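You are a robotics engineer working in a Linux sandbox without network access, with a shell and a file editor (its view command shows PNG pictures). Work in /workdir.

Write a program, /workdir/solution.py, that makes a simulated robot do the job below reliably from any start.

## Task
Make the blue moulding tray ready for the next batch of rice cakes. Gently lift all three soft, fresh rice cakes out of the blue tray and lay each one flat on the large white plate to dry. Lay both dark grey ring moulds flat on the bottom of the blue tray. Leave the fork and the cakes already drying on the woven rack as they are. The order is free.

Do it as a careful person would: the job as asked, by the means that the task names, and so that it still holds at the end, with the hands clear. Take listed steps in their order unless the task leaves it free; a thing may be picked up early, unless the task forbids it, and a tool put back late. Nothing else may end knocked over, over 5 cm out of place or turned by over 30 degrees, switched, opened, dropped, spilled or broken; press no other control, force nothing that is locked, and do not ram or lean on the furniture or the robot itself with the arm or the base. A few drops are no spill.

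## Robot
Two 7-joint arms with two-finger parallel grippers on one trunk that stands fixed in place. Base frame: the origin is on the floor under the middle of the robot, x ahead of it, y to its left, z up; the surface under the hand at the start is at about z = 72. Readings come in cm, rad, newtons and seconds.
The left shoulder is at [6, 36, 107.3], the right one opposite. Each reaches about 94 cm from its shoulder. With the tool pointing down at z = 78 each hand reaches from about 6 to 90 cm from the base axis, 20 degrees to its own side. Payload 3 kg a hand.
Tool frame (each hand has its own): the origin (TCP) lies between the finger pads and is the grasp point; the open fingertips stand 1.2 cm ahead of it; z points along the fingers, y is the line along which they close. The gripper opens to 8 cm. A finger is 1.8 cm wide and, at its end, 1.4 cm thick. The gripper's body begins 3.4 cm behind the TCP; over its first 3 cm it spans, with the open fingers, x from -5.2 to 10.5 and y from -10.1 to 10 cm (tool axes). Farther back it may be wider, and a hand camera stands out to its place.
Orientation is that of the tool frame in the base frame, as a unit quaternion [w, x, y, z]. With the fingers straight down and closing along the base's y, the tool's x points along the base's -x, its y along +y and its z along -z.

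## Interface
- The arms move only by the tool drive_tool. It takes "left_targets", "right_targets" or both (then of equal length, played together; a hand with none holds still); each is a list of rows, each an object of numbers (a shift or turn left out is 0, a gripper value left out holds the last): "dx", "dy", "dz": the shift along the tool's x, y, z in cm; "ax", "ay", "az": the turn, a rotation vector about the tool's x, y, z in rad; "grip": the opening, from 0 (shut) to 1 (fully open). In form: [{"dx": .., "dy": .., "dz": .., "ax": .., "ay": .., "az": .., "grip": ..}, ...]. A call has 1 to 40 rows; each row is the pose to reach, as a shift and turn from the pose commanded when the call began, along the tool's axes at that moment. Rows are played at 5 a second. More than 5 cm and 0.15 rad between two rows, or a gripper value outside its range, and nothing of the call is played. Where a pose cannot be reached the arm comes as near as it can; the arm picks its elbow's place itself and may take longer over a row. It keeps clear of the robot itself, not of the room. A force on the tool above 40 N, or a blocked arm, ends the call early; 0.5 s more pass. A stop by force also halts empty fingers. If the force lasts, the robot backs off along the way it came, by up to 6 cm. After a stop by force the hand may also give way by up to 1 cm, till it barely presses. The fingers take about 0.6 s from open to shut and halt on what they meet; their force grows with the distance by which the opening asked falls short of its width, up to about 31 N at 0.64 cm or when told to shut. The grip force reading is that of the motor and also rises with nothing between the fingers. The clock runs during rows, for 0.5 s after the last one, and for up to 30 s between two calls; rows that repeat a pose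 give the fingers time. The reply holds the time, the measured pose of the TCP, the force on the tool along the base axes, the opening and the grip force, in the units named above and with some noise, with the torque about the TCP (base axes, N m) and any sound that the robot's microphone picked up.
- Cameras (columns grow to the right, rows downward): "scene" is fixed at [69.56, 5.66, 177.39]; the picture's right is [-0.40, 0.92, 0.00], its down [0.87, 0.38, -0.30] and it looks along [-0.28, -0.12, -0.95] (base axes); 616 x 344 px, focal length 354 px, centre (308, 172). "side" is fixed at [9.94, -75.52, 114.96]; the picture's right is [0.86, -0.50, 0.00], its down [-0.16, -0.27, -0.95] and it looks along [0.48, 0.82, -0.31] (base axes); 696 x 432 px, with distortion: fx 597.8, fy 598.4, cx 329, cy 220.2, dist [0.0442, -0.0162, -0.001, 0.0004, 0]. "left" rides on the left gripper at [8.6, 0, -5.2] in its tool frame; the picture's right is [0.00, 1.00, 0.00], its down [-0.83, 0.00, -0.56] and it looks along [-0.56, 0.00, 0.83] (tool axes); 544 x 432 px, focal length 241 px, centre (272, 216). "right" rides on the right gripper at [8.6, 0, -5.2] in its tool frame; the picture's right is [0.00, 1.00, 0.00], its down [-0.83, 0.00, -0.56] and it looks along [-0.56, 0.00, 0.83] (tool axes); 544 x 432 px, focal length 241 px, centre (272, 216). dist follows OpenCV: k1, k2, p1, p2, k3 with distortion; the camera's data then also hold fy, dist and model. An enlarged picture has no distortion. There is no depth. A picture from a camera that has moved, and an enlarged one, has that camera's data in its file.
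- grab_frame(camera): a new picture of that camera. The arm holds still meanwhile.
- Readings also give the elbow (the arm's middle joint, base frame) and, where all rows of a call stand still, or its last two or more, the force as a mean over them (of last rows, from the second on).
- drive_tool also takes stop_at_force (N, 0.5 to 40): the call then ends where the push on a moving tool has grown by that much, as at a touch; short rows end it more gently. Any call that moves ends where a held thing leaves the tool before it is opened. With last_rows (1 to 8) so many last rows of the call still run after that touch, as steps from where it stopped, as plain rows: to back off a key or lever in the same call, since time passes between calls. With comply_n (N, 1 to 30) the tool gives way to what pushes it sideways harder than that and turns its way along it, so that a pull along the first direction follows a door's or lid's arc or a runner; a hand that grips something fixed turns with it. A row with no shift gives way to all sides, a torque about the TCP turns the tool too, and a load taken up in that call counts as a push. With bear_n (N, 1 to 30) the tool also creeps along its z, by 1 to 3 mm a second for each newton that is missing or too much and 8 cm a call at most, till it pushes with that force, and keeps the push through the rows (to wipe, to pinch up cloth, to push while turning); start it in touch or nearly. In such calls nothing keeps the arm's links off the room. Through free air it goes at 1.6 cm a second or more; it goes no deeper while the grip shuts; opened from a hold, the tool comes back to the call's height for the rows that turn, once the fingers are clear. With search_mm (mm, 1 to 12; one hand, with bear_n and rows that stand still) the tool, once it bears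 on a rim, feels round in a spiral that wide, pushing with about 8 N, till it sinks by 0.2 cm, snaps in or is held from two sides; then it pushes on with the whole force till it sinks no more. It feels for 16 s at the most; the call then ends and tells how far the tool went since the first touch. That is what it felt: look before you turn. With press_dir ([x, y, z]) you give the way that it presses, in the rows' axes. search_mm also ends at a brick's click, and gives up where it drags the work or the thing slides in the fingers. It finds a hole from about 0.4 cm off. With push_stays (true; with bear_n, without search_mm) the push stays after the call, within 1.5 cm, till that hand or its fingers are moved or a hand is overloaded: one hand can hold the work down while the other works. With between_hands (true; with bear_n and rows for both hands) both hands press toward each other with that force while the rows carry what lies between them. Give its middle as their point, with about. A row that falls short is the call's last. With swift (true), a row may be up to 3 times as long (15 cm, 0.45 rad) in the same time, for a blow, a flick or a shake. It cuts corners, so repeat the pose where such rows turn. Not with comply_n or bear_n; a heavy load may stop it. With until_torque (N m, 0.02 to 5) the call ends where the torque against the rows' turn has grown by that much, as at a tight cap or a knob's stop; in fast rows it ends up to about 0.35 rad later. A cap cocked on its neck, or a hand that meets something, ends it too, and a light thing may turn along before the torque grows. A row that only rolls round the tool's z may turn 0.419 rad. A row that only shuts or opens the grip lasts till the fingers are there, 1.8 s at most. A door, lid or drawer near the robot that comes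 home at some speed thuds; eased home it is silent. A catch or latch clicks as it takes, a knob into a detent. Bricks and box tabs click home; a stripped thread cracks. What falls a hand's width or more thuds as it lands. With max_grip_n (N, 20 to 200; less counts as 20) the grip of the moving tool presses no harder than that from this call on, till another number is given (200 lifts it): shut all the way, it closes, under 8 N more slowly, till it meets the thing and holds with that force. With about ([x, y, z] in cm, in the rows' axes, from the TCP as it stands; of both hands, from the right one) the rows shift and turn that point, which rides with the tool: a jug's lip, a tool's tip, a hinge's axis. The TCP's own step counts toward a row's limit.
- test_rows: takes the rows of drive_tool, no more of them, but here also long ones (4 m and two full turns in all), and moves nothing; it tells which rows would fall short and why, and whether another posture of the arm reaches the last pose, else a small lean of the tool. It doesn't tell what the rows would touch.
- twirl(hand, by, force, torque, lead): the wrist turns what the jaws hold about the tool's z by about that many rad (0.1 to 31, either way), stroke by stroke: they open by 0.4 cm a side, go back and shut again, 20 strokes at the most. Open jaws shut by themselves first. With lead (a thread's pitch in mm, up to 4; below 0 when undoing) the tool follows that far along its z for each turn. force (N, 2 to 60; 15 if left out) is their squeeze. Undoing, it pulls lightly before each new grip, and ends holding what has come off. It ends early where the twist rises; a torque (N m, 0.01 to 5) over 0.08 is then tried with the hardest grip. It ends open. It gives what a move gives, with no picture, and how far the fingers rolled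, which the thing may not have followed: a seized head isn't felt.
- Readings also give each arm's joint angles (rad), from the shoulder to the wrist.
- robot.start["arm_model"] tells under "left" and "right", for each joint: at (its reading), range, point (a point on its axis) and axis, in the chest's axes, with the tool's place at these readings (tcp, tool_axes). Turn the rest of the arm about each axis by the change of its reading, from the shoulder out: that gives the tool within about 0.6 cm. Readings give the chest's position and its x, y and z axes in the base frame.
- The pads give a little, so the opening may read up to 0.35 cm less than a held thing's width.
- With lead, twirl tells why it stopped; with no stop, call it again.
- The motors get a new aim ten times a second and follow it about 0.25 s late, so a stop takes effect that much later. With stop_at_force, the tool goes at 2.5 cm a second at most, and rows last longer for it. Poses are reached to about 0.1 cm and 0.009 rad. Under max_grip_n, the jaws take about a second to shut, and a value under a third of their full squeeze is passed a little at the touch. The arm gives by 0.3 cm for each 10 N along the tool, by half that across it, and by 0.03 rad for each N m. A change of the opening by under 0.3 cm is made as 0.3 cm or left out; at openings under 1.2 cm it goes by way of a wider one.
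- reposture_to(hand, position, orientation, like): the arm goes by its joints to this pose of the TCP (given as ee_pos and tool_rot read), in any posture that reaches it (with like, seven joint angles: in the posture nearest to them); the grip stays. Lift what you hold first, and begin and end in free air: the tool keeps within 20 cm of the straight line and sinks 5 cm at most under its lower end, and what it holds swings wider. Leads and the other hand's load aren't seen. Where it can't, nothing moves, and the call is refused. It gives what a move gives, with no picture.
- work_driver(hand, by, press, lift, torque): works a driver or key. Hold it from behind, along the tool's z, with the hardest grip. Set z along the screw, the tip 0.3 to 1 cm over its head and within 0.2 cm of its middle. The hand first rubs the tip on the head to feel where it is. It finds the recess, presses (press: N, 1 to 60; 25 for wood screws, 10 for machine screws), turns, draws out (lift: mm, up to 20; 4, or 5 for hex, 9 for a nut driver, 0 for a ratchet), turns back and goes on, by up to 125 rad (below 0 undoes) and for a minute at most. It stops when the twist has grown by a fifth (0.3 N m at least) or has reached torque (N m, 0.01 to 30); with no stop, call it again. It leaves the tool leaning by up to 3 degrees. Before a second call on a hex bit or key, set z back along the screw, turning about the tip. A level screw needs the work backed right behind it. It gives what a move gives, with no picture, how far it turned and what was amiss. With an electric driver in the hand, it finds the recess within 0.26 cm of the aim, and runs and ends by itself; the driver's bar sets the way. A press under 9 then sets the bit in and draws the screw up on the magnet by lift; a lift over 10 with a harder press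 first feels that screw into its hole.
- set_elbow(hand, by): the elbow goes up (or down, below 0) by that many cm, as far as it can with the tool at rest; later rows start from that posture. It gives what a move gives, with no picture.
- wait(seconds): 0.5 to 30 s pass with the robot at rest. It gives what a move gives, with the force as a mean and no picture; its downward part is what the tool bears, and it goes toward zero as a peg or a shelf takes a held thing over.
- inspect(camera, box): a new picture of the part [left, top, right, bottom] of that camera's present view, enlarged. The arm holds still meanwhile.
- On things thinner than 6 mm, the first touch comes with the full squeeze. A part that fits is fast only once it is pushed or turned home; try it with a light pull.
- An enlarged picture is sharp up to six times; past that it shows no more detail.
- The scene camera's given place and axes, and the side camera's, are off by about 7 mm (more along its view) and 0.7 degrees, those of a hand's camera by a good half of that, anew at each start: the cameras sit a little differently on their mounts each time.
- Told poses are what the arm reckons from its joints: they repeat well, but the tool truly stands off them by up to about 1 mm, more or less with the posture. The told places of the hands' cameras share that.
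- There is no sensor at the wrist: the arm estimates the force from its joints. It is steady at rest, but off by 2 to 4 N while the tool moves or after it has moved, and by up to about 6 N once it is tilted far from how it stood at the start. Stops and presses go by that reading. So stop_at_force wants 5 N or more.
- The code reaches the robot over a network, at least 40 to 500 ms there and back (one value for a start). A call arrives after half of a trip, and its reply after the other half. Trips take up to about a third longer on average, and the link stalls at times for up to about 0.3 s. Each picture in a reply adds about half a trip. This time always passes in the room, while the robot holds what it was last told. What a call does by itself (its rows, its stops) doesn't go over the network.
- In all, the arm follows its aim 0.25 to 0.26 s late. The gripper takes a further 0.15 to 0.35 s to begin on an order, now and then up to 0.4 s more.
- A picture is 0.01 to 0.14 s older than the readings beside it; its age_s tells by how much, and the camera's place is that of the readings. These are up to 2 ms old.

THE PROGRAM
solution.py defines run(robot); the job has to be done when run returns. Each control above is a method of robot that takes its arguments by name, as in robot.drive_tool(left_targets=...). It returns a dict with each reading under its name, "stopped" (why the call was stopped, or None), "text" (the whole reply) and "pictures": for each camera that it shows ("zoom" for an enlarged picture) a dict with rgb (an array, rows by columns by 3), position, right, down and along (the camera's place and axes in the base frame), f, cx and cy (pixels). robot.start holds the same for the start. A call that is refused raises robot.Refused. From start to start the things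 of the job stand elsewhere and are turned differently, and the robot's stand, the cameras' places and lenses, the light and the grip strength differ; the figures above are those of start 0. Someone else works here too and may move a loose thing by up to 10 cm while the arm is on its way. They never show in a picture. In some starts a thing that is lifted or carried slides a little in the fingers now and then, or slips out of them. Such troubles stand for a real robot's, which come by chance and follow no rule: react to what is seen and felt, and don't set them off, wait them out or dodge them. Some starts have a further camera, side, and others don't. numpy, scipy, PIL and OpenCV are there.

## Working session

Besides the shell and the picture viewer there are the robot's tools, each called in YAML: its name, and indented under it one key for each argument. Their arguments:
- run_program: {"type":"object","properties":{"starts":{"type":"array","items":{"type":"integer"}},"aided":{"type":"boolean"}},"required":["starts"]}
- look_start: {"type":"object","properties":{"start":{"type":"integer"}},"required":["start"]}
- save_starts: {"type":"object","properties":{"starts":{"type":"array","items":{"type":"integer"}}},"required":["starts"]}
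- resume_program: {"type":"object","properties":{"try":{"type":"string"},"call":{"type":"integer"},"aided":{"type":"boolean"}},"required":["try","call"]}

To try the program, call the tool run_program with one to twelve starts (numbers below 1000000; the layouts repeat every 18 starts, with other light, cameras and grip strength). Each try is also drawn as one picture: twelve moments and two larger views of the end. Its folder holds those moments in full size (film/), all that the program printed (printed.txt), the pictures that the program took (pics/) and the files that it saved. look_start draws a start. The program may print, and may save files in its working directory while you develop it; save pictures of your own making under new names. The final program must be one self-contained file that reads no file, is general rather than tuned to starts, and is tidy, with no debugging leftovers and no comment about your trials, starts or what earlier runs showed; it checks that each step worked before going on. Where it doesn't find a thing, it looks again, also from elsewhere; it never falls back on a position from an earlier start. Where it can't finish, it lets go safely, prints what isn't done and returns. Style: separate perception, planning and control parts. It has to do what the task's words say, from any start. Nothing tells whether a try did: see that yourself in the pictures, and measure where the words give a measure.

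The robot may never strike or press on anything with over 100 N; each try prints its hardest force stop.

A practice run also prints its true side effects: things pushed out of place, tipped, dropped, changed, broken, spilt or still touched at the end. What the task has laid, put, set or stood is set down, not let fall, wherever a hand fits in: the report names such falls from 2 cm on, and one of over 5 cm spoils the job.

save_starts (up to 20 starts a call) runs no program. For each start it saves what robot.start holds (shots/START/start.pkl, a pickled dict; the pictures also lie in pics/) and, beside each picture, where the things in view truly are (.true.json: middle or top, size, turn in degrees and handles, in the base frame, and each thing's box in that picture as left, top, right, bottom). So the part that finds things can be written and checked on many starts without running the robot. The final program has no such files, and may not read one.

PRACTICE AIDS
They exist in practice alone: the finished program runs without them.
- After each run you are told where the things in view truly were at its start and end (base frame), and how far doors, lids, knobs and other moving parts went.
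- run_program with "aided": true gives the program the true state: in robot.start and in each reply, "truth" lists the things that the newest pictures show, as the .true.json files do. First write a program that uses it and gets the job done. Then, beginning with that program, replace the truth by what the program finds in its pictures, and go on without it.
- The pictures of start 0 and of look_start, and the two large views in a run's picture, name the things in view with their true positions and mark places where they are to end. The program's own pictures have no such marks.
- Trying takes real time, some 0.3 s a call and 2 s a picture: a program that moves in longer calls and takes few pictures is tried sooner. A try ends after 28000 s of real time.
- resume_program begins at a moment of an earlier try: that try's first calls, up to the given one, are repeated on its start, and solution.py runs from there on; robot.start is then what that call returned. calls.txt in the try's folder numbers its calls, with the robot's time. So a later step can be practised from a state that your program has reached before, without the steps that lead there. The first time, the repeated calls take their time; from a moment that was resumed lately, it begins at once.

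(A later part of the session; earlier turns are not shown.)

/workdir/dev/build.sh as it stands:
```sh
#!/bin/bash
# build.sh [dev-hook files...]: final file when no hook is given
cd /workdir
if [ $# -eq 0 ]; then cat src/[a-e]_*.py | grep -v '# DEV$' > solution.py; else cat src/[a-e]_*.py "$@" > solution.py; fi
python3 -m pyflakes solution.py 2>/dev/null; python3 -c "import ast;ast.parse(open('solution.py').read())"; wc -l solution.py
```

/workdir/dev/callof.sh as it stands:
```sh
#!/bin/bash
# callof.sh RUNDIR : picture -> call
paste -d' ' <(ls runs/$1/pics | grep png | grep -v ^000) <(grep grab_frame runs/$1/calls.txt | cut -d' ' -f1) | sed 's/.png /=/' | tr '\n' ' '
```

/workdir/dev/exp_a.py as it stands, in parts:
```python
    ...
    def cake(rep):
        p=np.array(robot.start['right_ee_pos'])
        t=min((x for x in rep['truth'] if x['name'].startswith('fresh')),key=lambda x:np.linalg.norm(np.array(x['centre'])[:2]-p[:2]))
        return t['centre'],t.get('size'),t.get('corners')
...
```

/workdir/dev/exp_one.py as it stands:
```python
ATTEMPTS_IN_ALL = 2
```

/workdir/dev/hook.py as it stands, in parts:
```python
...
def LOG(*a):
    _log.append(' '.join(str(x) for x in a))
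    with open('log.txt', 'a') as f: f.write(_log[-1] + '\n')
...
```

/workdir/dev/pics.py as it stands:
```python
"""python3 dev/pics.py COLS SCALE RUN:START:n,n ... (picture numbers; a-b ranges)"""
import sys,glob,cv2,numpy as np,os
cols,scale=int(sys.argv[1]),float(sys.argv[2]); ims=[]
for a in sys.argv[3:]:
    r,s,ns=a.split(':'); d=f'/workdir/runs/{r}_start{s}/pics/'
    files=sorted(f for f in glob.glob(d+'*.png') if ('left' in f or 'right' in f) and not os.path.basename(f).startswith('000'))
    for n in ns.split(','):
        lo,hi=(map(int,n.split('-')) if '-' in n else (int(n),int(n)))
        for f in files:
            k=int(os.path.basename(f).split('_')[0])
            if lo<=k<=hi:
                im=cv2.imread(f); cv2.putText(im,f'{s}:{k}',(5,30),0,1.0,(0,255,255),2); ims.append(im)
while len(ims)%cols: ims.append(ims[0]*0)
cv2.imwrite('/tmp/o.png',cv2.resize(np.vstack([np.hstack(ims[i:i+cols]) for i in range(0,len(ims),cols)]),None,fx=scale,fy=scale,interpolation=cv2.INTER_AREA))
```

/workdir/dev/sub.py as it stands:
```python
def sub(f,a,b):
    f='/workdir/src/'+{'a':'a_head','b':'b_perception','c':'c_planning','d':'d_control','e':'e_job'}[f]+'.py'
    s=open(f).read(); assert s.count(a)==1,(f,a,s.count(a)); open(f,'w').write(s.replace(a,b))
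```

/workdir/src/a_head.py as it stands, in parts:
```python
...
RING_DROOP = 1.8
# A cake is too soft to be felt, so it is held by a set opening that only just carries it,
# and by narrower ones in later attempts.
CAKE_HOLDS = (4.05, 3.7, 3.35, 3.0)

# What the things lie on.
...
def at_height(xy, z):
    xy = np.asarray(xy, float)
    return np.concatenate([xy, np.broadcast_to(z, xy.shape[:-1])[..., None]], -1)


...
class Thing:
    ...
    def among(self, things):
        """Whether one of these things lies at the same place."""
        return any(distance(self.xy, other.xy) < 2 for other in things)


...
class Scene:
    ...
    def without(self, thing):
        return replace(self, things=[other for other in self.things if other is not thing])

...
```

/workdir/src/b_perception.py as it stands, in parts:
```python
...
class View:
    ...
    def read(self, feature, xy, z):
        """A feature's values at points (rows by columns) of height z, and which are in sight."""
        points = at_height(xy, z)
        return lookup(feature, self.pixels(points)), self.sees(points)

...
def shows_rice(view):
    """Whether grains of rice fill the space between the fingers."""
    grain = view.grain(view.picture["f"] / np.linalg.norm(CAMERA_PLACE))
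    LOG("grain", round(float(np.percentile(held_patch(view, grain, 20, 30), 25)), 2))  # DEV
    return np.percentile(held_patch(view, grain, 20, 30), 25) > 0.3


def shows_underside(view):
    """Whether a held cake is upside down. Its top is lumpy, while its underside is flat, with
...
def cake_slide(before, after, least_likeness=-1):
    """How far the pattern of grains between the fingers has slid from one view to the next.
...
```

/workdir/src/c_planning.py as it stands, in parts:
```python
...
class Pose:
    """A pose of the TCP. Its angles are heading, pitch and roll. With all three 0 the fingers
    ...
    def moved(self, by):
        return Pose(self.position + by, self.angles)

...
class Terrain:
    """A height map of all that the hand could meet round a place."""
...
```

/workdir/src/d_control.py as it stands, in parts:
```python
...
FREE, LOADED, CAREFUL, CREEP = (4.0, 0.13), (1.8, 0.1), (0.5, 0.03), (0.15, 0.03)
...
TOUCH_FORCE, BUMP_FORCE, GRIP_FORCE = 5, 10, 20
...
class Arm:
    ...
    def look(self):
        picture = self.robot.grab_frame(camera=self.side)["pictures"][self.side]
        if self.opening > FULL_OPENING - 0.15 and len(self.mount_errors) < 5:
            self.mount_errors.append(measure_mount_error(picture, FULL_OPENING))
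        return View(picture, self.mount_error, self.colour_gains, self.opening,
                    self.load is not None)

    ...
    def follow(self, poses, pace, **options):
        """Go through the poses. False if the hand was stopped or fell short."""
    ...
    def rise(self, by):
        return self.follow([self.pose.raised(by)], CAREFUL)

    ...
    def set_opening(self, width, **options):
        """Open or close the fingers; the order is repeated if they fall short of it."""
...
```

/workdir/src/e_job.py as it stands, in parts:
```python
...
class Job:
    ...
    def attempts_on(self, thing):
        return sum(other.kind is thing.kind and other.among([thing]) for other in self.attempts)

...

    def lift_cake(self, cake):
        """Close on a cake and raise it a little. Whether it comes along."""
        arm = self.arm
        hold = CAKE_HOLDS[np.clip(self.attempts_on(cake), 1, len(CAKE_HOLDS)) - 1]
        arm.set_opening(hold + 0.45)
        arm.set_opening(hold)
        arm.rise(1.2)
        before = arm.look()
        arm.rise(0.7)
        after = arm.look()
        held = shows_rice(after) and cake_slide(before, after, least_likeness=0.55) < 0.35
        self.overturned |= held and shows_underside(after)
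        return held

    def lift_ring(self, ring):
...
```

```bash
cd /workdir; for d in runs/071_start*; do grep RESULT $d/log.txt | sed "s/^RESULT/${d##*start}/; s/, /,/g" | cut -c1-220; done | sort -k2,2 -s
```

```text
118 4.05 W [4.51,4.07,4.07] 1.5s pitch -0.0 off [-0.27  0.13  0.51] S [-0.27,-0.33,-0.26,-0.27,-0.3] N [(0.83,-7,0),(0.75,-9,0),(0.95,-2,0),(0.94,-1,0),(0.97,-1,0),(0.94,-1,0)]
152 4.05 W [4.51,3.93,3.91] 1.7s pitch -0.0 off [ 0.33 -0.15  0.55] S [-0.26,-0.34,-0.32,-0.34,-0.36] N [(0.68,-9,-1),(0.6,-11,-1),(0.93,-2,0),(0.87,-1,0),(0.92,-1,0),(0.89,-1,0)]
157 4.05 W [4.51,4.03,4.03] 1.9s pitch -0.1 off [ 0.22 -0.06  0.71] S [-0.25,-0.37,-0.38,-0.44,-0.43] N [(0.64,-7,2),(0.53,-9,3),(0.9,-2,0),(0.88,-1,1),(0.95,-1,0),(0.89,-1,1)]
164 4.05 W [4.51,3.81,4.0] 1.3s pitch -0.1 off [0.14 0.   0.67] S [-0.34,-0.32,-0.41,-0.38,-0.43] N [(0.72,-9,0),(0.67,-12,0),(0.91,-2,0),(0.65,-1,-1),(0.91,-1,0),(0.65,-1,0)]
165 4.05 W [4.51,4.0,4.02] 1.7s pitch -0.0 off [0.02 0.02 0.54] S [-0.13,-0.15,-0.16,-0.15,-0.23] N [(0.91,-5,0),(0.9,-6,0),(0.96,-1,0),(0.9,-1,0),(0.97,0,0),(0.9,-1,0)]
166 4.05 W [4.51,3.92,3.92] 1.4s pitch -0.0 off [ 0.1  -0.03  0.52] S [-0.1,-0.15,0.02,-0.18,0.04] N [(0.94,-4,0),(0.91,-4,0),(0.98,-1,0),(0.7,2,0),(0.99,0,0),(0.69,2,0)]
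167 4.05 W [4.5,3.93,3.93] 1.5s pitch -0.0 off [-0.19  0.01  0.52] S [-0.28,-0.26,-0.14,-0.34,-0.2] N [(0.82,-7,0),(0.75,-8,0),(0.94,-1,0),(0.68,1,-2),(0.96,-1,0),(0.7,0,-2)]
174 4.05 W [4.51,4.05,4.05] 1.7s pitch -0.0 off [0.19 0.02 0.55] S [-0.26,-0.28,-0.31,-0.29,-0.27] N [(0.8,-7,1),(0.75,-8,1),(0.92,-1,0),(0.8,-3,2),(0.93,-1,0),(0.83,-1,1)]
177 4.05 W [4.5,4.03,4.03] 2.0s pitch -0.0 off [0.04 0.02 0.55] S [-0.17,-0.2,-0.2,-0.16,-0.26] N [(0.89,-3,1),(0.84,-4,1),(0.95,-1,0),(0.81,0,1),(0.85,0,0),(0.81,0,1)]
96 4.05 W [4.51,4.03,4.03] 1.7s pitch -0.0 off [-0.06 -0.01  0.54] S [-0.19,-0.13,-0.25,-0.2,-0.22] N [(0.91,-4,1),(0.89,-4,1),(0.97,-1,0),(0.89,-1,1),(0.97,-1,0),(0.91,-1,0)]
118 4.25 W [4.66,4.07,4.07] 1.7s pitch -0.0 off [-0.11  0.09  0.52] S [-0.18,-0.22,-0.15,-0.13,-0.21] N [(0.89,-5,0),(0.89,-6,0),(0.96,-1,0),(0.9,-1,0),(0.94,-1,0),(0.9,-1,0)]
152 4.25 W [4.7,4.33,4.22] 1.7s pitch -0.0 off [0.06 0.03 0.97] S [-0.44,-1.87] N [(0.55,-22,2),(0.42,-11,-15),(0.29,-20,-2)]
157 4.25 W [4.7,4.22,4.22] 1.8s pitch -0.0 off [0.06 0.02 0.56] S [-0.35,-0.33,-0.43,-0.4,-0.31] N [(0.83,-9,0),(0.79,-11,-1),(0.94,-2,0),(0.65,-3,-1),(0.95,-1,0),(0.64,-3,-1)]
164 4.25 W [4.71,4.29,4.29] 1.8s pitch -0.0 off [ 0.51 -0.05  0.58] S [-0.37,-1.76] N [(0.72,-12,1),(0.29,-12,8),(0.21,17,14)]
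165 4.25 W [4.47,4.28,4.28] 1.3s pitch -0.1 off [0.06 0.03 0.61] S [-0.46,-0.57,-0.63,-0.62,-0.56] N [(0.65,-13,2),(0.54,-17,3),(0.9,-4,0),(0.6,-3,0),(0.95,-1,0),(0.6,-4,0)]
166 4.25 W [4.69,4.09,4.09] 1.7s pitch 0.1 off [0.  0.  0.6] S [-0.33,-0.48,-0.49,-0.46,-0.45] N [(0.76,-10,0),(0.69,-12,-1),(0.83,-2,0),(0.73,-1,0),(0.91,-1,0),(0.71,-1,0)]
167 4.25 W [4.71,4.11,4.11] 1.7s pitch -0.0 off [-0.06  0.01  0.53] S [-0.2,-0.18,-0.03,-0.28,-0.09] N [(0.93,-4,1),(0.88,-5,1),(0.98,-1,0),(0.5,3,-2),(0.98,0,0),(0.51,3,-2)]
174 4.25 W [4.7,4.02,4.22] 2.1s pitch -0.0 off [ 0.07 -0.04  0.57] S [-0.2,-0.29,-0.31,-0.29,-0.36] N [(0.86,-6,0),(0.82,-7,0),(0.94,-1,0),(0.87,-2,-1),(0.97,-1,0),(0.86,-2,0)]
177 4.25 W [4.71,4.26,4.26] 1.7s pitch -0.1 off [0.03 0.03 0.64] S [-0.36,-0.45,-0.48,-0.6,-0.56] N [(0.7,-11,1),(0.62,-14,2),(0.93,-3,0),(0.58,-3,-1),(0.96,-2,0),(0.58,-3,-1)]
96 4.25 W [4.71,4.27,4.27] 1.6s pitch -0.1 off [-0.02  0.13  0.64] S [-0.38,-0.45,-0.53,-0.57,-0.55] N [(0.61,-11,1),(0.51,-13,1),(0.91,-3,0),(0.67,-2,0),(0.95,-2,0),(0.66,-3,0)]
118 4.4 W [4.88,4.4,4.4] 1.7s pitch -0.1 off [-0.08 -0.06  0.59] S [-0.47,-0.56,-6.8] N [(0.63,-15,3),(0.59,-17,4),(0.94,-3,0),(0.33,-23,13)]
152 4.4 W [4.89,4.41,4.41] 1.1s pitch -0.0 off [0.19 0.04 0.58] S [-0.65,-1.07,-6.64] N [(0.44,-11,-1),(0.47,-11,-15),(0.62,-6,0),(0.65,7,-15)]
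157 4.4 W [4.88,4.4,4.4] 1.3s pitch -0.0 off [0.3  0.01 0.59] S [-0.29,-0.31,-0.35,-0.33,-0.38] N [(0.81,-7,0),(0.75,-9,0),(0.94,-1,0),(0.39,-1,3),(0.95,-2,0),(0.38,-1,3)]
164 4.4 W [4.8,4.42,4.42] 1.8s pitch -0.0 off [0.   0.01 0.56] S [-0.38,-0.4,-0.37,-0.41,-0.37] N [(0.83,-7,-1),(0.8,-9,-1),(0.96,-1,0),(0.84,-1,0),(0.98,0,0),(0.83,0,0)]
165 4.4 W [4.9,4.41,4.39] 1.2s pitch -0.0 off [-0.32  0.12  0.56] S [-0.34,-0.4,-0.43,-0.45,-0.41] N [(0.75,-13,0),(0.65,-15,-1),(0.96,-1,0),(0.96,-1,0),(0.98,-1,0),(0.96,-1,0)]
166 4.4 W [4.79,4.3,4.3] 1.3s pitch -0.0 off [-0.3  -0.08  0.57] S [-0.36,-0.41,-0.43,-0.4,-0.42] N [(0.81,-8,-1),(0.74,-10,-2),(0.95,-2,-1),(0.75,-1,2),(0.98,0,0),(0.74,-2,2)]
167 4.4 W [4.81,4.24,4.21] 2.0s pitch -0.1 off [0.05 0.   0.71] S [-0.31,-1.88] N [(0.63,-11,0),(0.3,-30,1),(0.7,-28,-3)]
174 4.4 W [4.8,4.51,4.42] 2.0s pitch -0.1 off [0.01 0.01 0.62] S [-1.08,-1.87] N [(0.58,-24,-2),(0.46,-29,5),(0.67,-16,4)]
177 4.4 W [4.91,4.41,4.41] 1.6s pitch -0.0 off [-0.21  0.09  0.53] S [-0.34,-0.43,-0.41,-0.44,-0.43] N [(0.74,-12,1),(0.67,-13,1),(0.94,-2,0),(0.91,0,0),(0.95,-1,0),(0.91,0,0)]
96 4.4 W [4.8,4.42,4.42] 1.5s pitch -0.0 off [-0.25 -0.    0.57] S [-0.3,-0.4,-0.44,-0.39,-0.42] N [(0.74,-12,0),(0.69,-14,0),(0.94,-1,0),(0.87,-1,0),(0.96,0,0),(0.89,0,1)]
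```

```bash
cd /workdir; python3 - <<'E'
exec(open('dev/sub.py').read())
sub('a', '''# A cake is too soft to be felt, so it is held by a set opening that only just carries it,
# and by narrower ones in later attempts.
CAKE_HOLDS = (4.05, 3.7, 3.35, 3.0)
''', '''# A cake is too soft to be felt, so it is held by a set opening that only just carries it. It
# does not spring back, so each further squeeze has to be a step narrower.
CAKE_HOLD, CAKE_HOLD_STEP = 4.05, 0.35
''')
sub('e', '''        """Close on a cake and raise it a little. Whether it comes along."""
        arm = self.arm
        hold = CAKE_HOLDS[np.clip(self.attempts_on(cake), 1, len(CAKE_HOLDS)) - 1]
        arm.set_opening(hold + 0.45)
        arm.set_opening(hold)
        arm.rise(1.2)
        before = arm.look()
        arm.rise(0.7)
        after = arm.look()
        held = shows_rice(after) and cake_slide(before, after, least_likeness=0.55) < 0.35
        self.overturned |= held and shows_underside(after)
        return held
''', '''        """Close on a cake and raise it a little. Whether it comes along. If it sags in the
        fingers, it is lowered and held a step closer."""
        arm, ground = self.arm, self.arm.pose
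        squeezes = (max(self.attempts_on(cake) - 1, 0)
                    + (cake.support != "tray" or cake.among(self.to_lay_anew)))
        hold = CAKE_HOLD - CAKE_HOLD_STEP * min(squeezes, 3)
        arm.set_opening(hold + 0.45)
        held, firm = self.try_hold(hold)
        if held and not firm:
            arm.follow([ground], CREEP, stop_at_force=TOUCH_FORCE)
            held, _ = self.try_hold(hold - CAKE_HOLD_STEP)
        return held
''')
sub('e', '''    def lift_cake(self, cake):
''', '''    def try_hold(self, opening):
        """Close the fingers and raise the hand in two steps. Whether a cake comes along, and
        whether it stays where it was gripped."""
        arm = self.arm
        arm.set_opening(opening)
        gripped = arm.look()
        arm.rise(1.2)
        raised = arm.look()
        arm.rise(0.7)
        last = arm.look()
        held = shows_rice(last) and cake_slide(raised, last, least_likeness=0.55) < 0.35
        self.overturned |= held and shows_underside(last)
        return held, cake_slide(gripped, last, least_likeness=0.55) < 0.52

    def lift_cake(self, cake):
''')
E
echo "ATTEMPTS_IN_ALL = 3" > dev/exp_one.py; dev/build.sh dev/hook.py dev/exp_one.py
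```

```text
1447 solution.py
```

resume_program:
  try: "049_start166"
  call: 97

```text
start 166: the program ran to its end; ended at 326 s after 72 calls; force stops 0; side effects: fresh rice cake was let fall 4 cm into its place; picture: runs/072_start166/film.png
truly, at the start (base frame, cm): fresh rice cake middle [38.3, -3.2, 73.0]; dinner plate middle [76.9, -5.1, 73.4], turned -105.0 degrees; fresh rice cake middle [44.4, -5.2, 73.0]; fresh rice cake middle [43.7, 5.1, 73.0]; ring mould middle [59.6, 18.1, 72.6], turned -129.0 degrees; blue tray top [38.8, 2.1, 72.3], turned -89.0 degrees; ring mould middle [77.4, 18.0, 72.6], turned -71.0 degrees; drying rice cake middle [60.7, 28.1, 72.7], turned 67.0 degrees; drying rice cake middle [67.0, 28.6, 72.7], turned 154.0 degrees; drying rice cake middle [60.6, 34.0, 72.7], turned -154.0 degrees; drying rice cake middle [67.1, 34.2, 72.7], turned -110.0 degrees; drying rice cake middle [54.4, 29.3, 72.7], turned -82.0 degrees; drying rice cake middle [72.4, 28.7, 72.8], turned -113.0 degrees; drying rice cake middle [72.3, 33.9, 72.8], turned -97.0 degrees; drying rice cake middle [54.2, 35.1, 72.7], turned 144.0 degrees; drying rice cake middle [67.0, 39.7, 72.7], turned -11.0 degrees
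truly, at the end (base frame, cm): fresh rice cake middle [79.2, -7.9, 73.5]; dinner plate middle [76.8, -5.2, 73.4], turned -105.0 degrees; fresh rice cake middle [64.2, -5.4, 75.1]; fresh rice cake middle [76.6, -1.2, 73.5]; ring mould middle [59.6, 18.1, 72.6], turned -129.0 degrees; blue tray top [38.9, 2.1, 72.3], turned -89.0 degrees; ring mould middle [77.4, 18.0, 72.6], turned -71.0 degrees; drying rice cake middle [61.4, 46.4, 72.7], turned 97.0 degrees; drying rice cake middle [55.0, 46.6, 72.8], turned 173.0 degrees; drying rice cake middle [60.3, 40.2, 72.7], turned -164.0 degrees; drying rice cake middle [54.0, 41.0, 72.7], turned -48.0 degrees; drying rice cake middle [67.4, 46.8, 72.7], turned -29.0 degrees; drying rice cake middle [62.3, 52.5, 72.7], turned -69.0 degrees; drying rice cake middle [67.0, 39.7, 72.7], turned -11.0 degrees; drying rice cake middle [55.8, 52.8, 72.7], turned -121.0 degrees; drying rice cake middle [60.6, 34.0, 72.7], turned -154.0 degrees
Looking again: the rice cake is not held well enough to be carried.
Looking again: the rice cake is not held well enough to be carried.
Looking again: the rice cake is not held well enough to be carried.
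Not done: a rice cake does not lie well in the plate; a ring mould does not lie well in the tray; a ring mould does not lie well in the tray.
```

```bash
cd /workdir; grep -v "^grain\|^under\|LOOK\|mount" runs/072_start166/log.txt | sed 's/ J \[.*\]//; s/array//g' | cut -c1-200 | sed -n 1,60p | grep -v "  \[.*w 8.0"; dev/callof.sh 072_start166
```

```text
2 t 199.0 r 4  [63.01, -3.08, 105.99] [ 0.  -0.1  0. ] F [1.6, -0.6, -1.7] w 7.94 0.1  
4 t 202.3 r 9  [41.35, -4.93, 104.02] [-0.   -0.34 -0.  ] F [3.5, -0.5, -0.4] w 7.94 0.0  
   read_scene ({'tray': Tray(xy=([38.85,  2.06]), yaw=np.float64(1.5851869607493922)), 'plate': Plate(xy=([76.67, -5.  ]))}, [('rice', 'plate', '[79.04 -7.72]', 0.94), ('rice', 'plate', '[76.43 -1.17]
   plan_grasp (Pose(position=([63.87, -5.28, 75.93]), angles=([ 1.5, -0. ,  0. ])), np.float64(0.18000000000000224)) cpu 0.1
   plan_set_down Pose(position=([72.61, -6.09, 74.5 ]), angles=([ 0.3, -0. ,  0. ])) cpu 0.1
   plan_grasp (Pose(position=([63.87, -5.28, 75.93]), angles=([ 1.5, -0. ,  0. ])), np.float64(0.14400000000000088)) cpu 0.1
6 t 209.2 r 18  [63.76, -5.24, 80.74] [ 1.5 -0.   0. ] F [-0.2, -0.6, -3.8] w 7.94 0.0  
   observe plate [('rice', 'plate', '[64.41 -5.2 ]', 0.98), ('rice', 'plate', '[76.67 -1.09]', 0.69), ('rice', 'plate', '[79.34 -7.52]', 0.6)] 557
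   plan_grasp (Pose(position=([64.41, -5.2 , 75.87]), angles=([ 1.5, -0. ,  0. ])), np.float64(0.16960977603012434)) cpu 0.1
8 t 211.8 r 1  [63.76, -5.24, 80.75] [ 1.5 -0.   0. ] F [2.4, -2.7, -3.1] w 6.44 0.1  
9 t 213.4 r 4  [64.39, -5.19, 80.71] [ 1.5  -0.    0.01] F [1.3, 0.6, -1.2] w 6.44 0.0  
10 t 216.4 r 11 {'stop_at_force': 10} [64.47, -5.24, 77.12] [ 1.5  0.  -0. ] F [4.0, 0.4, -1.8] w 6.44 0.1  
11 t 219.8 r 17 {'stop_at_force': 5} [64.42, -5.27, 75.83] [ 1.5  0.  -0. ] F [-1.4, 0.4, 0.1] w 6.44 0.0 stopped in row 13 (right hand): the force on the tool changed by as much as was asked; the com
12 t 221.4 r 1  [64.41, -5.27, 75.82] [ 1.5  0.  -0. ] F [-1.4, 0.5, 0.0] w 4.17 0.3  
13 t 222.8 r 1  [64.4, -5.21, 75.8] [ 1.49 -0.    0.  ] F [0.8, -1.3, -0.3] w 3.57 0.1  
15 t 225.3 r 6  [64.41, -5.19, 77.03] [ 1.49 -0.    0.  ] F [2.3, 1.1, -2.1] w 3.53 0.2  
17 t 227.6 r 5  [64.43, -5.26, 77.72] [ 1.49 -0.    0.  ] F [0.8, 0.9, -3.2] w 3.53 0.0  
NCC 0.47 [ 14 -13]
NCC 0.31 [-30   6]
19 t 229.5 r 1  [64.44, -5.26, 77.7] [ 1.49 -0.    0.  ] F [0.9, 0.9, -3.3] w 5.25 0.1  
20 t 232.1 r 9  [64.38, -5.22, 80.2] [ 1.49 -0.    0.  ] F [3.6, 0.5, -1.8] w 5.25 0.0  
21 t 233.8 r 4  [64.35, -5.24, 80.82] [ 1.49 -0.    0.  ] F [1.5, 0.4, -2.1] w 5.25 0.0  
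22 t 235.2 r 1  [64.35, -5.23, 80.82] [ 1.49 -0.    0.  ] F [1.4, 0.2, -2.0] w 7.94 0.1  
PRINT Looking again: the rice cake is not held well enough to be carried.
23 t 239.2 r 16  [63.02, -2.93, 105.96] [ 0.01 -0.09 -0.  ] F [2.0, 2.2, -3.2] w 7.94 0.0  
25 t 242.5 r 9  [41.35, -4.88, 104.17] [-0.01 -0.35 -0.01] F [1.4, -0.1, -0.7] w 7.94 0.1  
   read_scene ({'tray': Tray(xy=([38.83,  2.06]), yaw=np.float64(1.5837343008446778)), 'plate': Plate(xy=([76.64, -5.01]))}, [('rice', 'plate', '[79.16 -7.55]', 0.98), ('rice', 'plate', '[76.49 -1.23]
   plan_grasp (Pose(position=([64.11, -5.43, 75.9 ]), angles=([-1.2, -0. ,  0. ])), np.float64(0.2732933033296129)) cpu 0.1
   plan_set_down Pose(position=([72.58, -6.1 , 74.5 ]), angles=([ 0.3, -0. ,  0. ])) cpu 0.1
   plan_grasp (Pose(position=([64.11, -5.43, 75.9 ]), angles=([-1.2, -0. ,  0. ])), np.float64(0.30929330332961424)) cpu 0.1
27 t 248.8 r 15  [64.08, -5.31, 80.85] [-1.2 -0.  -0. ] F [1.3, 2.2, -1.3] w 7.94 0.0  
   observe plate [('rice', 'plate', '[76.92 -1.21]', 0.94), ('rice', 'plate', '[64.39 -5.52]', 0.9)] 550
   plan_grasp (Pose(position=([64.39, -5.52, 75.87]), angles=([-1.2, -0. ,  0. ])), np.float64(0.5624506706026681)) cpu 0.1
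29 t 251.2 r 1  [64.08, -5.3, 80.86] [-1.2 -0.  -0. ] F [1.5, 2.1, -1.5] w 6.33 0.0  
30 t 252.8 r 4  [64.4, -5.54, 80.8] [-1.2 -0.  -0. ] F [1.4, 1.7, -1.2] w 6.33 0.0  
31 t 255.8 r 11 {'stop_at_force': 10} [64.42, -5.51, 77.0] [-1.2   0.    0.01] F [1.1, -0.4, 0.2] w 6.33 0.1  
32 t 259.9 r 16 {'stop_at_force': 5} [64.43, -5.59, 75.26] [-1.2 -0.  -0. ] F [0.9, -0.7, -0.4] w 6.33 0.0  
33 t 261.3 r 1  [64.48, -5.57, 75.37] [-1.2  0.   0. ] F [2.3, -0.4, 2.4] w 3.78 1.2  
34 t 262.5 r 1  [64.43, -5.58, 75.4] [-1.2 -0.  -0. ] F [2.9, 1.0, 1.5] w 3.33 1.8  
36 t 265.0 r 6  [64.36, -5.57, 76.36] [-1.2  -0.   -0.01] F [1.5, -0.6, -3.4] w 3.29 0.6  
38 t 267.3 r 5  [64.42, -5.54, 77.1] [-1.2  -0.   -0.01] F [1.6, 1.3, -2.5] w 3.29 0.1  
NCC 0.53 [-17   0]
NCC 0.48 [ 30 -13]
40 t 269.2 r 1  [64.42, -5.54, 77.08] [-1.2  -0.   -0.01] F [1.7, 1.2, -2.4] w 5.28 0.1  
41 t 271.8 r 9  [64.41, -5.54, 79.61] [-1.2  -0.   -0.01] F [2.2, -0.4, -0.6] w 5.28 0.0  
42 t 273.4 r 4  [64.45, -5.53, 80.81] [-1.2  -0.   -0.01] F [1.3, 0.4, -2.1] w 5.28 0.1  
43 t 274.9 r 1  [64.34, -5.55, 80.79] [-1.2  -0.   -0.01] F [0.8, -0.2, -1.9] w 7.98 0.1  
PRINT Looking again: the rice cake is not held well enough to be carried.
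44 t 278.5 r 14  [63.0, -2.97, 105.96] [-0.01 -0.09 -0.  ] F [-0.1, 2.3, -0.1] w 7.98 0.1  
46 t 281.6 r 9  [41.34, -5.06, 104.14] [ 0.   -0.35  0.  ] F [1.7, 0.3, -1.3] w 7.98 0.1  
   read_scene ({'tray': Tray(xy=([38.82,  2.02]), yaw=np.float64(1.5841081477908527)), 'plate': Plate(xy=([76.52, -5.04]))}, [('rice', 'plate', '[79.03 -7.6 ]', 0.92), ('rice', 'plate', '[64.3  -5.45]
   plan_grasp (Pose(position=([64.3 , -5.45, 75.87]), angles=([ 1.05, -0.  ,  0.  ])), np.float64(1.8153096822136494)) cpu 0.1
   plan_set_down Pose(position=([72.88, -7.14, 74.5 ]), angles=([ 0.6, -0. ,  0. ])) cpu 0.2
   plan_grasp (Pose(position=([64.3 , -5.45, 75.87]), angles=([ 1.05, -0.  ,  0.  ])), np.float64(1.743309682213648)) cpu 0.1
48 t 287.9 r 14  [64.16, -5.45, 80.74] [1.05 0.   0.  ] F [1.1, 1.2, 0.8] w 7.98 0.0  
   observe plate [('rice', 'plate', '[64.36 -5.09]', 0.9), ('rice', 'plate', '[79.38 -7.67]', 0.85)] 553
   plan_grasp (Pose(position=([64.36, -5.09, 75.86]), angles=([ 1.05, -0.  ,  0.  ])), np.float64(1.7742648979424356)) cpu 0.1
50 t 290.4 r 1  [64.15, -5.44, 80.74] [1.05 0.   0.  ] F [1.1, 1.2, 0.6] w 6.37 0.2  
51 t 292.0 r 4  [64.36, -5.06, 80.75] [ 1.05 -0.    0.  ] F [0.8, -0.1, -0.3] w 6.37 0.1  
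125_left=3 126_right=5 129_right=7 131_right=15 134_right=17 142_right=19 144_right=22 146_right=30 153_right=32 155_right=34 158_right=42 166_right=44 168_right=46 170_right=49 177_right=57 179_right=59 181_right=61 189_right=69 191_right=71 193_right=77 200_right=79 202_right=81  89  91  93  99  100  103  105  107  114  116  118  124  126  128  135  137  139  145  147  149  156  158  160  166  168 
```

```bash
cd /workdir; ls runs/072_start166/pics | grep png | tr '\n' ' '; python3 dev/pics.py 4 0.68 072:166:134-200
```

```text
125_left.png 126_right.png 129_right.png 131_right.png 134_right.png 142_right.png 144_right.png 146_right.png 153_right.png 155_right.png 158_right.png 166_right.png 168_right.png 170_right.png 177_right.png 179_right.png 181_right.png 189_right.png 191_right.png 193_right.png 200_right.png 202_right.png 
```

View /tmp/o.png

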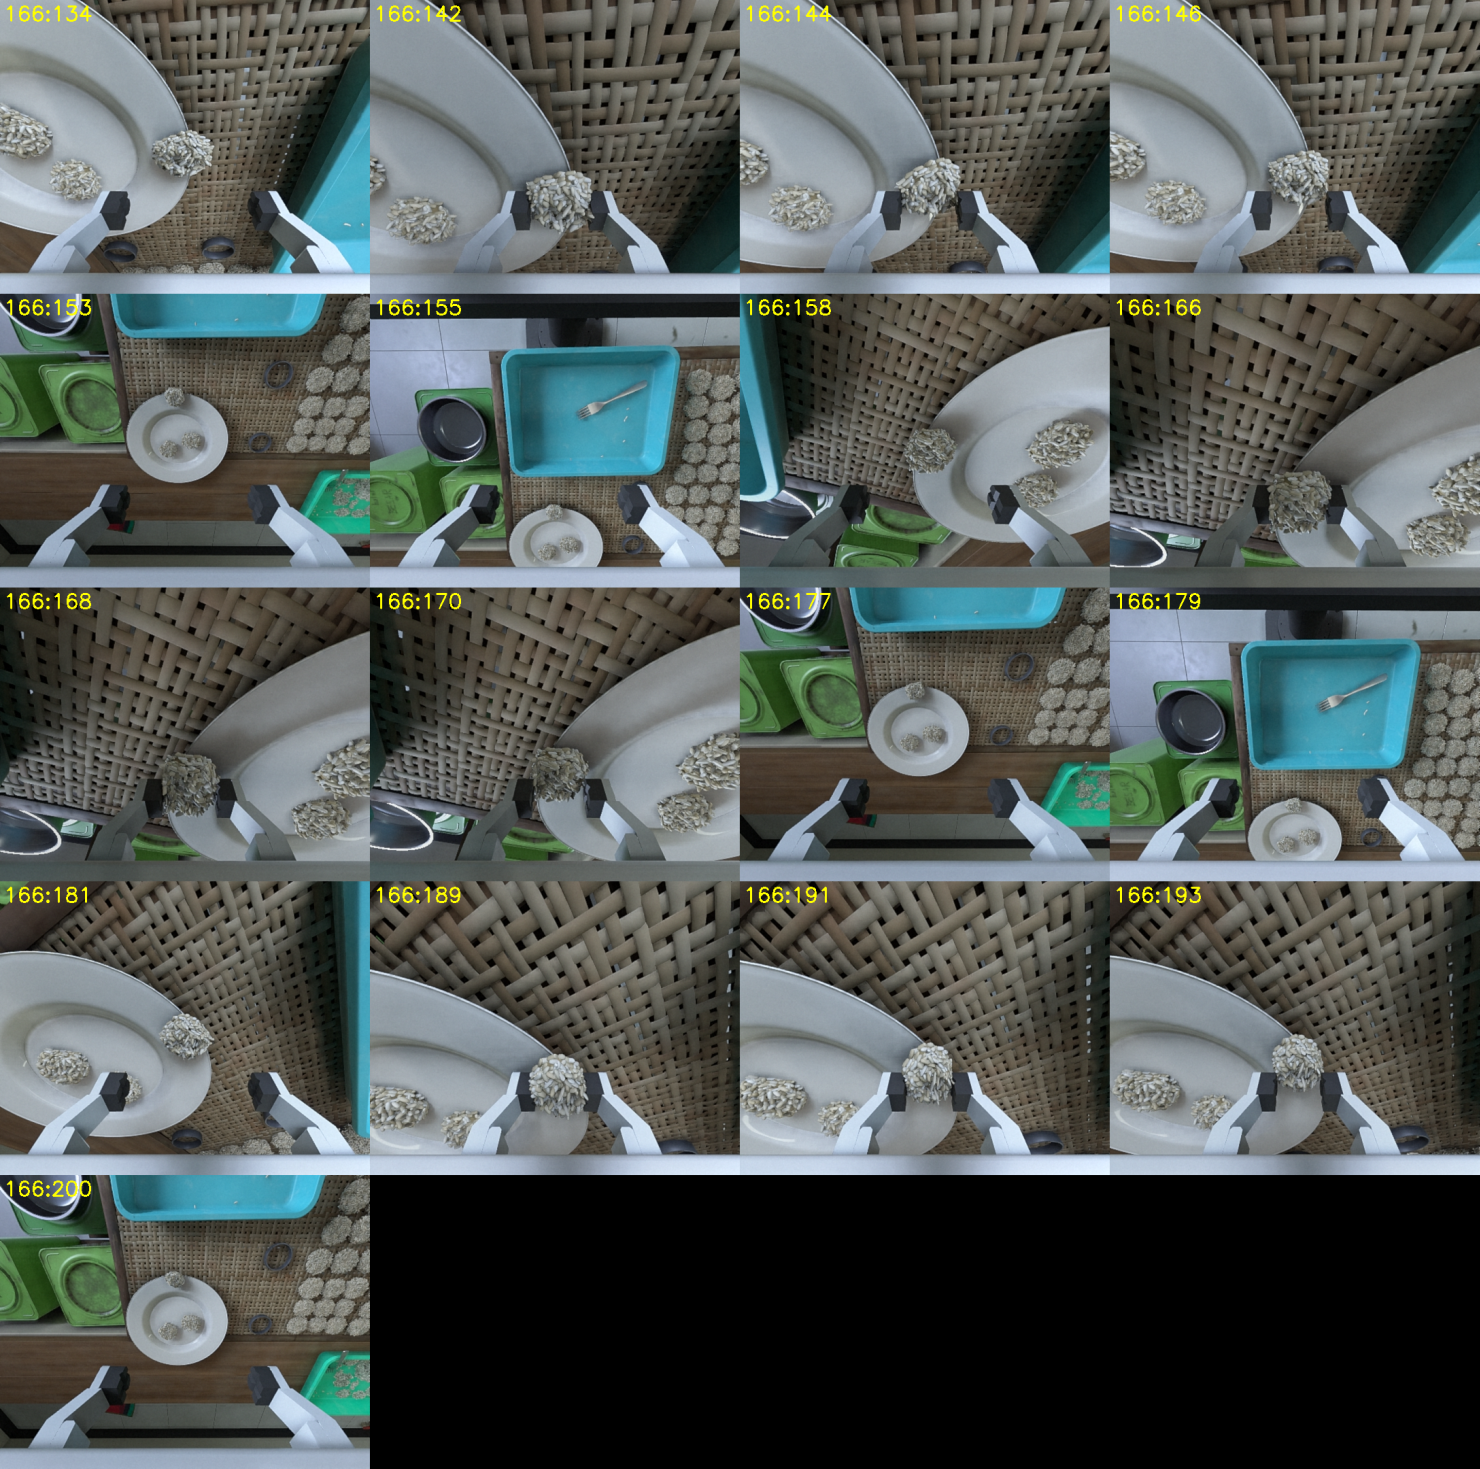

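```bash
cd /workdir; cat > dev/exp_tan.py <<'E'

ATTEMPTS_IN_ALL = 1
def _gf(self, thing, heading):
    terrain = Terrain(self.scene.without(thing), thing.xy)
    off = thing.xy - self.scene.dishes['plate'].xy
    h = np.arctan2(-off[1], -off[0])
    pose = Pose(at_height(thing.xy, thing.ground + 1.22), np.array([h, 0, 0]))
    LOG('tan', pose); return pose
Job.grasp_for = _gf
E
dev/build.sh dev/hook.py dev/exp_tan.py
```

```text
1455 solution.py
```

resume_program:
  try: "049_start166"
  call: 97

```text
start 166: the program ran to its end; ended at 246 s after 30 calls; force stops 0; side effects: fresh rice cake was let fall 4 cm into its place; picture: runs/073_start166/film.png
truly, at the start (base frame, cm): fresh rice cake middle [38.3, -3.2, 73.0]; dinner plate middle [76.9, -5.1, 73.4], turned -105.0 degrees; fresh rice cake middle [44.4, -5.2, 73.0]; fresh rice cake middle [43.7, 5.1, 73.0]; ring mould middle [59.6, 18.1, 72.6], turned -129.0 degrees; blue tray top [38.8, 2.1, 72.3], turned -89.0 degrees; ring mould middle [77.4, 18.0, 72.6], turned -71.0 degrees; drying rice cake middle [60.7, 28.1, 72.7], turned 67.0 degrees; drying rice cake middle [67.0, 28.6, 72.7], turned 154.0 degrees; drying rice cake middle [60.6, 34.0, 72.7], turned -154.0 degrees; drying rice cake middle [67.1, 34.2, 72.7], turned -110.0 degrees; drying rice cake middle [54.4, 29.3, 72.7], turned -82.0 degrees; drying rice cake middle [72.4, 28.7, 72.8], turned -113.0 degrees; drying rice cake middle [72.3, 33.9, 72.8], turned -97.0 degrees; drying rice cake middle [54.2, 35.1, 72.7], turned 144.0 degrees; drying rice cake middle [67.0, 39.7, 72.7], turned -11.0 degrees
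truly, at the end (base frame, cm): fresh rice cake middle [79.3, -7.8, 73.5]; dinner plate middle [76.9, -5.1, 73.4], turned -105.0 degrees; fresh rice cake middle [64.2, -5.4, 75.0]; fresh rice cake middle [76.6, -1.1, 73.5]; ring mould middle [59.6, 18.1, 72.6], turned -129.0 degrees; blue tray top [38.9, 2.1, 72.3], turned -89.0 degrees; ring mould middle [77.4, 18.0, 72.6], turned -71.0 degrees; drying rice cake middle [61.4, 46.4, 72.7], turned 97.0 degrees; drying rice cake middle [55.0, 46.6, 72.8], turned 173.0 degrees; drying rice cake middle [60.3, 40.2, 72.7], turned -164.0 degrees; drying rice cake middle [54.0, 41.0, 72.7], turned -48.0 degrees; drying rice cake middle [67.4, 46.8, 72.7], turned -29.0 degrees; drying rice cake middle [62.3, 52.5, 72.7], turned -69.0 degrees; drying rice cake middle [67.0, 39.7, 72.7], turned -11.0 degrees; drying rice cake middle [55.8, 52.8, 72.7], turned -121.0 degrees; drying rice cake middle [60.6, 34.0, 72.7], turned -154.0 degrees
Looking again: the rice cake is not held well enough to be carried.
Not done: a rice cake does not lie well in the plate; a ring mould does not lie well in the tray; a ring mould does not lie well in the tray.
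```

```bash
cd /workdir; grep -v "^grain\|^under\|LOOK\|mount" runs/073_start166/log.txt | sed 's/ J \[.*\]//; s/array//g' | cut -c1-150 | sed -n 7,22p; python3 dev/pics.py 4 0.68 073:166:134-146
```

```text
tan Pose(position=([64.12, -5.44, 75.9 ]), angles=([0.03, 0.  , 0.  ]))
6 t 208.2 r 12  [64.11, -5.38, 80.87] [ 0.03 -0.    0.  ] F [2.9, -0.5, -0.2] w 7.94 0.0  
   observe plate [('rice', 'plate', '[76.93 -1.11]', 0.96), ('rice', 'plate', '[79.7  -7.67]', 0.9), ('rice', 'plate', '[64.61 -5.32]', 0.9)] 547
tan Pose(position=([64.61, -5.32, 75.85]), angles=([0.02, 0.  , 0.  ]))
8 t 210.7 r 1  [64.1, -5.36, 80.88] [0.03 0.   0.  ] F [3.1, -0.5, -0.3] w 6.44 0.1  
9 t 212.3 r 4  [64.65, -5.33, 80.84] [0.02 0.   0.  ] F [1.9, -1.5, -2.1] w 6.44 0.0  
10 t 215.3 r 11 {'stop_at_force': 10} [64.63, -5.34, 77.01] [0.02 0.   0.  ] F [1.7, 0.8, -0.8] w 6.44 0.0  
11 t 218.7 r 16 {'stop_at_force': 5} [64.61, -5.33, 75.69] [0.02 0.   0.  ] F [3.1, 1.2, 0.6] w 6.44 0.0 stopped in row 13 (right hand): the force on 
12 t 220.3 r 1  [64.6, -5.33, 75.69] [0.02 0.   0.  ] F [2.5, 0.9, -0.2] w 4.13 0.2  
13 t 221.8 r 1  [64.6, -5.33, 75.69] [0.02 0.   0.  ] F [2.5, 1.0, -0.3] w 3.53 0.5  
15 t 224.2 r 6  [64.64, -5.33, 76.83] [0.02 0.   0.  ] F [2.2, 0.1, -2.3] w 3.53 0.0  
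17 t 226.6 r 5  [64.64, -5.33, 77.58] [0.02 0.   0.  ] F [2.5, 1.4, -1.5] w 3.53 0.0  
NCC 0.24 [-27  12]
19 t 228.5 r 1  [64.63, -5.33, 77.56] [0.02 0.   0.  ] F [2.4, 1.4, -1.7] w 5.35 0.0  
20 t 231.1 r 9  [64.6, -5.36, 80.05] [0.02 0.   0.  ] F [0.9, 0.5, -1.8] w 5.35 0.0  
21 t 232.7 r 4  [64.61, -5.34, 80.78] [0.02 0.   0.  ] F [1.1, 0.3, -0.5] w 5.35 0.1  
```

View /tmp/o.png

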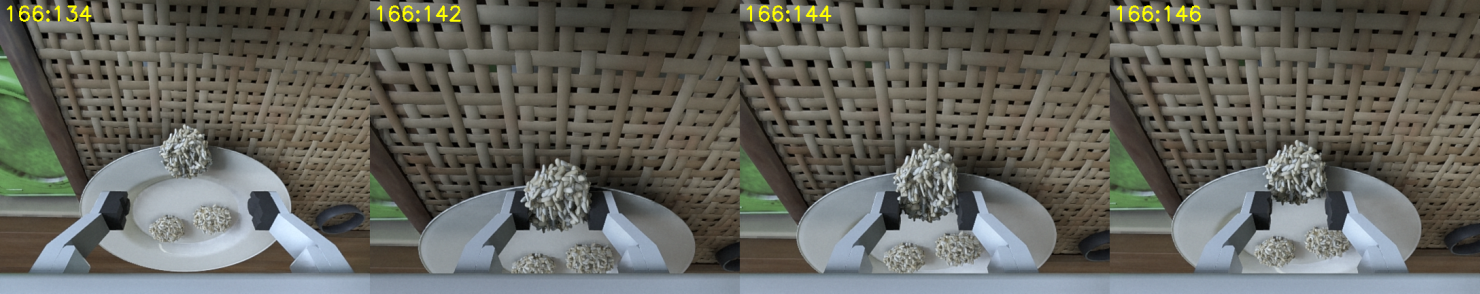

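```bash
cd /workdir; cat >> dev/exp_tan.py <<'E'
def _th2(self, opening):
    arm = self.arm
    arm.set_opening(opening); gripped = arm.look()
    off = arm.pose.position[:2] - self.scene.dishes['plate'].xy; out = at_height(off / np.linalg.norm(off), 0)
    arm.follow([arm.pose.raised(0.25), arm.pose.raised(0.25).moved(1.5 * out)], CAREFUL); arm.look()
    arm.rise(1.0); raised = arm.look(); arm.rise(0.7); last = arm.look()
    held = shows_rice(last) and cake_slide(raised, last, least_likeness=0.55) < 0.35
    return held, True
Job.try_hold = _th2
E
dev/build.sh dev/hook.py dev/exp_tan.py
```

```text
1464 solution.py
```

resume_program:
  try: "049_start166"
  call: 97

```text
start 166: the program ran to its end; ended at 313 s after 47 calls; force stops 0; side effects: fresh cake tipped; fresh rice cake was let fall 4 cm into its place; picture: runs/074_start166/film.png
truly, at the start (base frame, cm): fresh rice cake middle [38.3, -3.2, 73.0]; dinner plate middle [76.9, -5.1, 73.4], turned -105.0 degrees; fresh rice cake middle [44.4, -5.2, 73.0]; fresh rice cake middle [43.7, 5.1, 73.0]; ring mould middle [59.6, 18.1, 72.6], turned -129.0 degrees; blue tray top [38.8, 2.1, 72.3], turned -89.0 degrees; ring mould middle [77.4, 18.0, 72.6], turned -71.0 degrees; drying rice cake middle [60.7, 28.1, 72.7], turned 67.0 degrees; drying rice cake middle [67.0, 28.6, 72.7], turned 154.0 degrees; drying rice cake middle [60.6, 34.0, 72.7], turned -154.0 degrees; drying rice cake middle [67.1, 34.2, 72.7], turned -110.0 degrees; drying rice cake middle [54.4, 29.3, 72.7], turned -82.0 degrees; drying rice cake middle [72.4, 28.7, 72.8], turned -113.0 degrees; drying rice cake middle [72.3, 33.9, 72.8], turned -97.0 degrees; drying rice cake middle [54.2, 35.1,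 72.7], turned 144.0 degrees; drying rice cake middle [67.0, 39.7, 72.7], turned -11.0 degrees
truly, at the end (base frame, cm): fresh rice cake middle [79.3, -7.8, 73.5]; dinner plate middle [76.9, -5.1, 73.4], turned -105.0 degrees; fresh rice cake middle [62.5, -6.4, 73.9]; fresh rice cake middle [76.6, -1.1, 73.5]; ring mould middle [59.6, 18.1, 72.6], turned -129.0 degrees; blue tray top [38.9, 2.1, 72.3], turned -89.0 degrees; ring mould middle [77.4, 18.0, 72.6], turned -71.0 degrees; drying rice cake middle [61.4, 46.4, 72.7], turned 97.0 degrees; drying rice cake middle [60.3, 40.2, 72.7], turned -164.0 degrees; drying rice cake middle [55.0, 46.6, 72.8], turned 173.0 degrees; drying rice cake middle [54.0, 41.0, 72.7], turned -48.0 degrees; drying rice cake middle [67.4, 46.8, 72.7], turned -29.0 degrees; drying rice cake middle [62.3, 52.5, 72.7], turned -69.0 degrees; drying rice cake middle [67.0, 39.7, 72.7], turned -11.0 degrees; drying rice cake middle [55.8, 52.8, 72.7], turned -121.0 degrees; drying rice cake middle [60.6, 34.0, 72.7], turned -154.0 degrees
Looking again: the rice cake is not held well enough to be carried.
Not done: a rice cake does not lie well in the plate; a ring mould does not lie well in the tray; a ring mould does not lie well in the tray.
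```

```bash
cd /workdir; dev/build.sh dev/hook.py
```

```text
1446 solution.py
```

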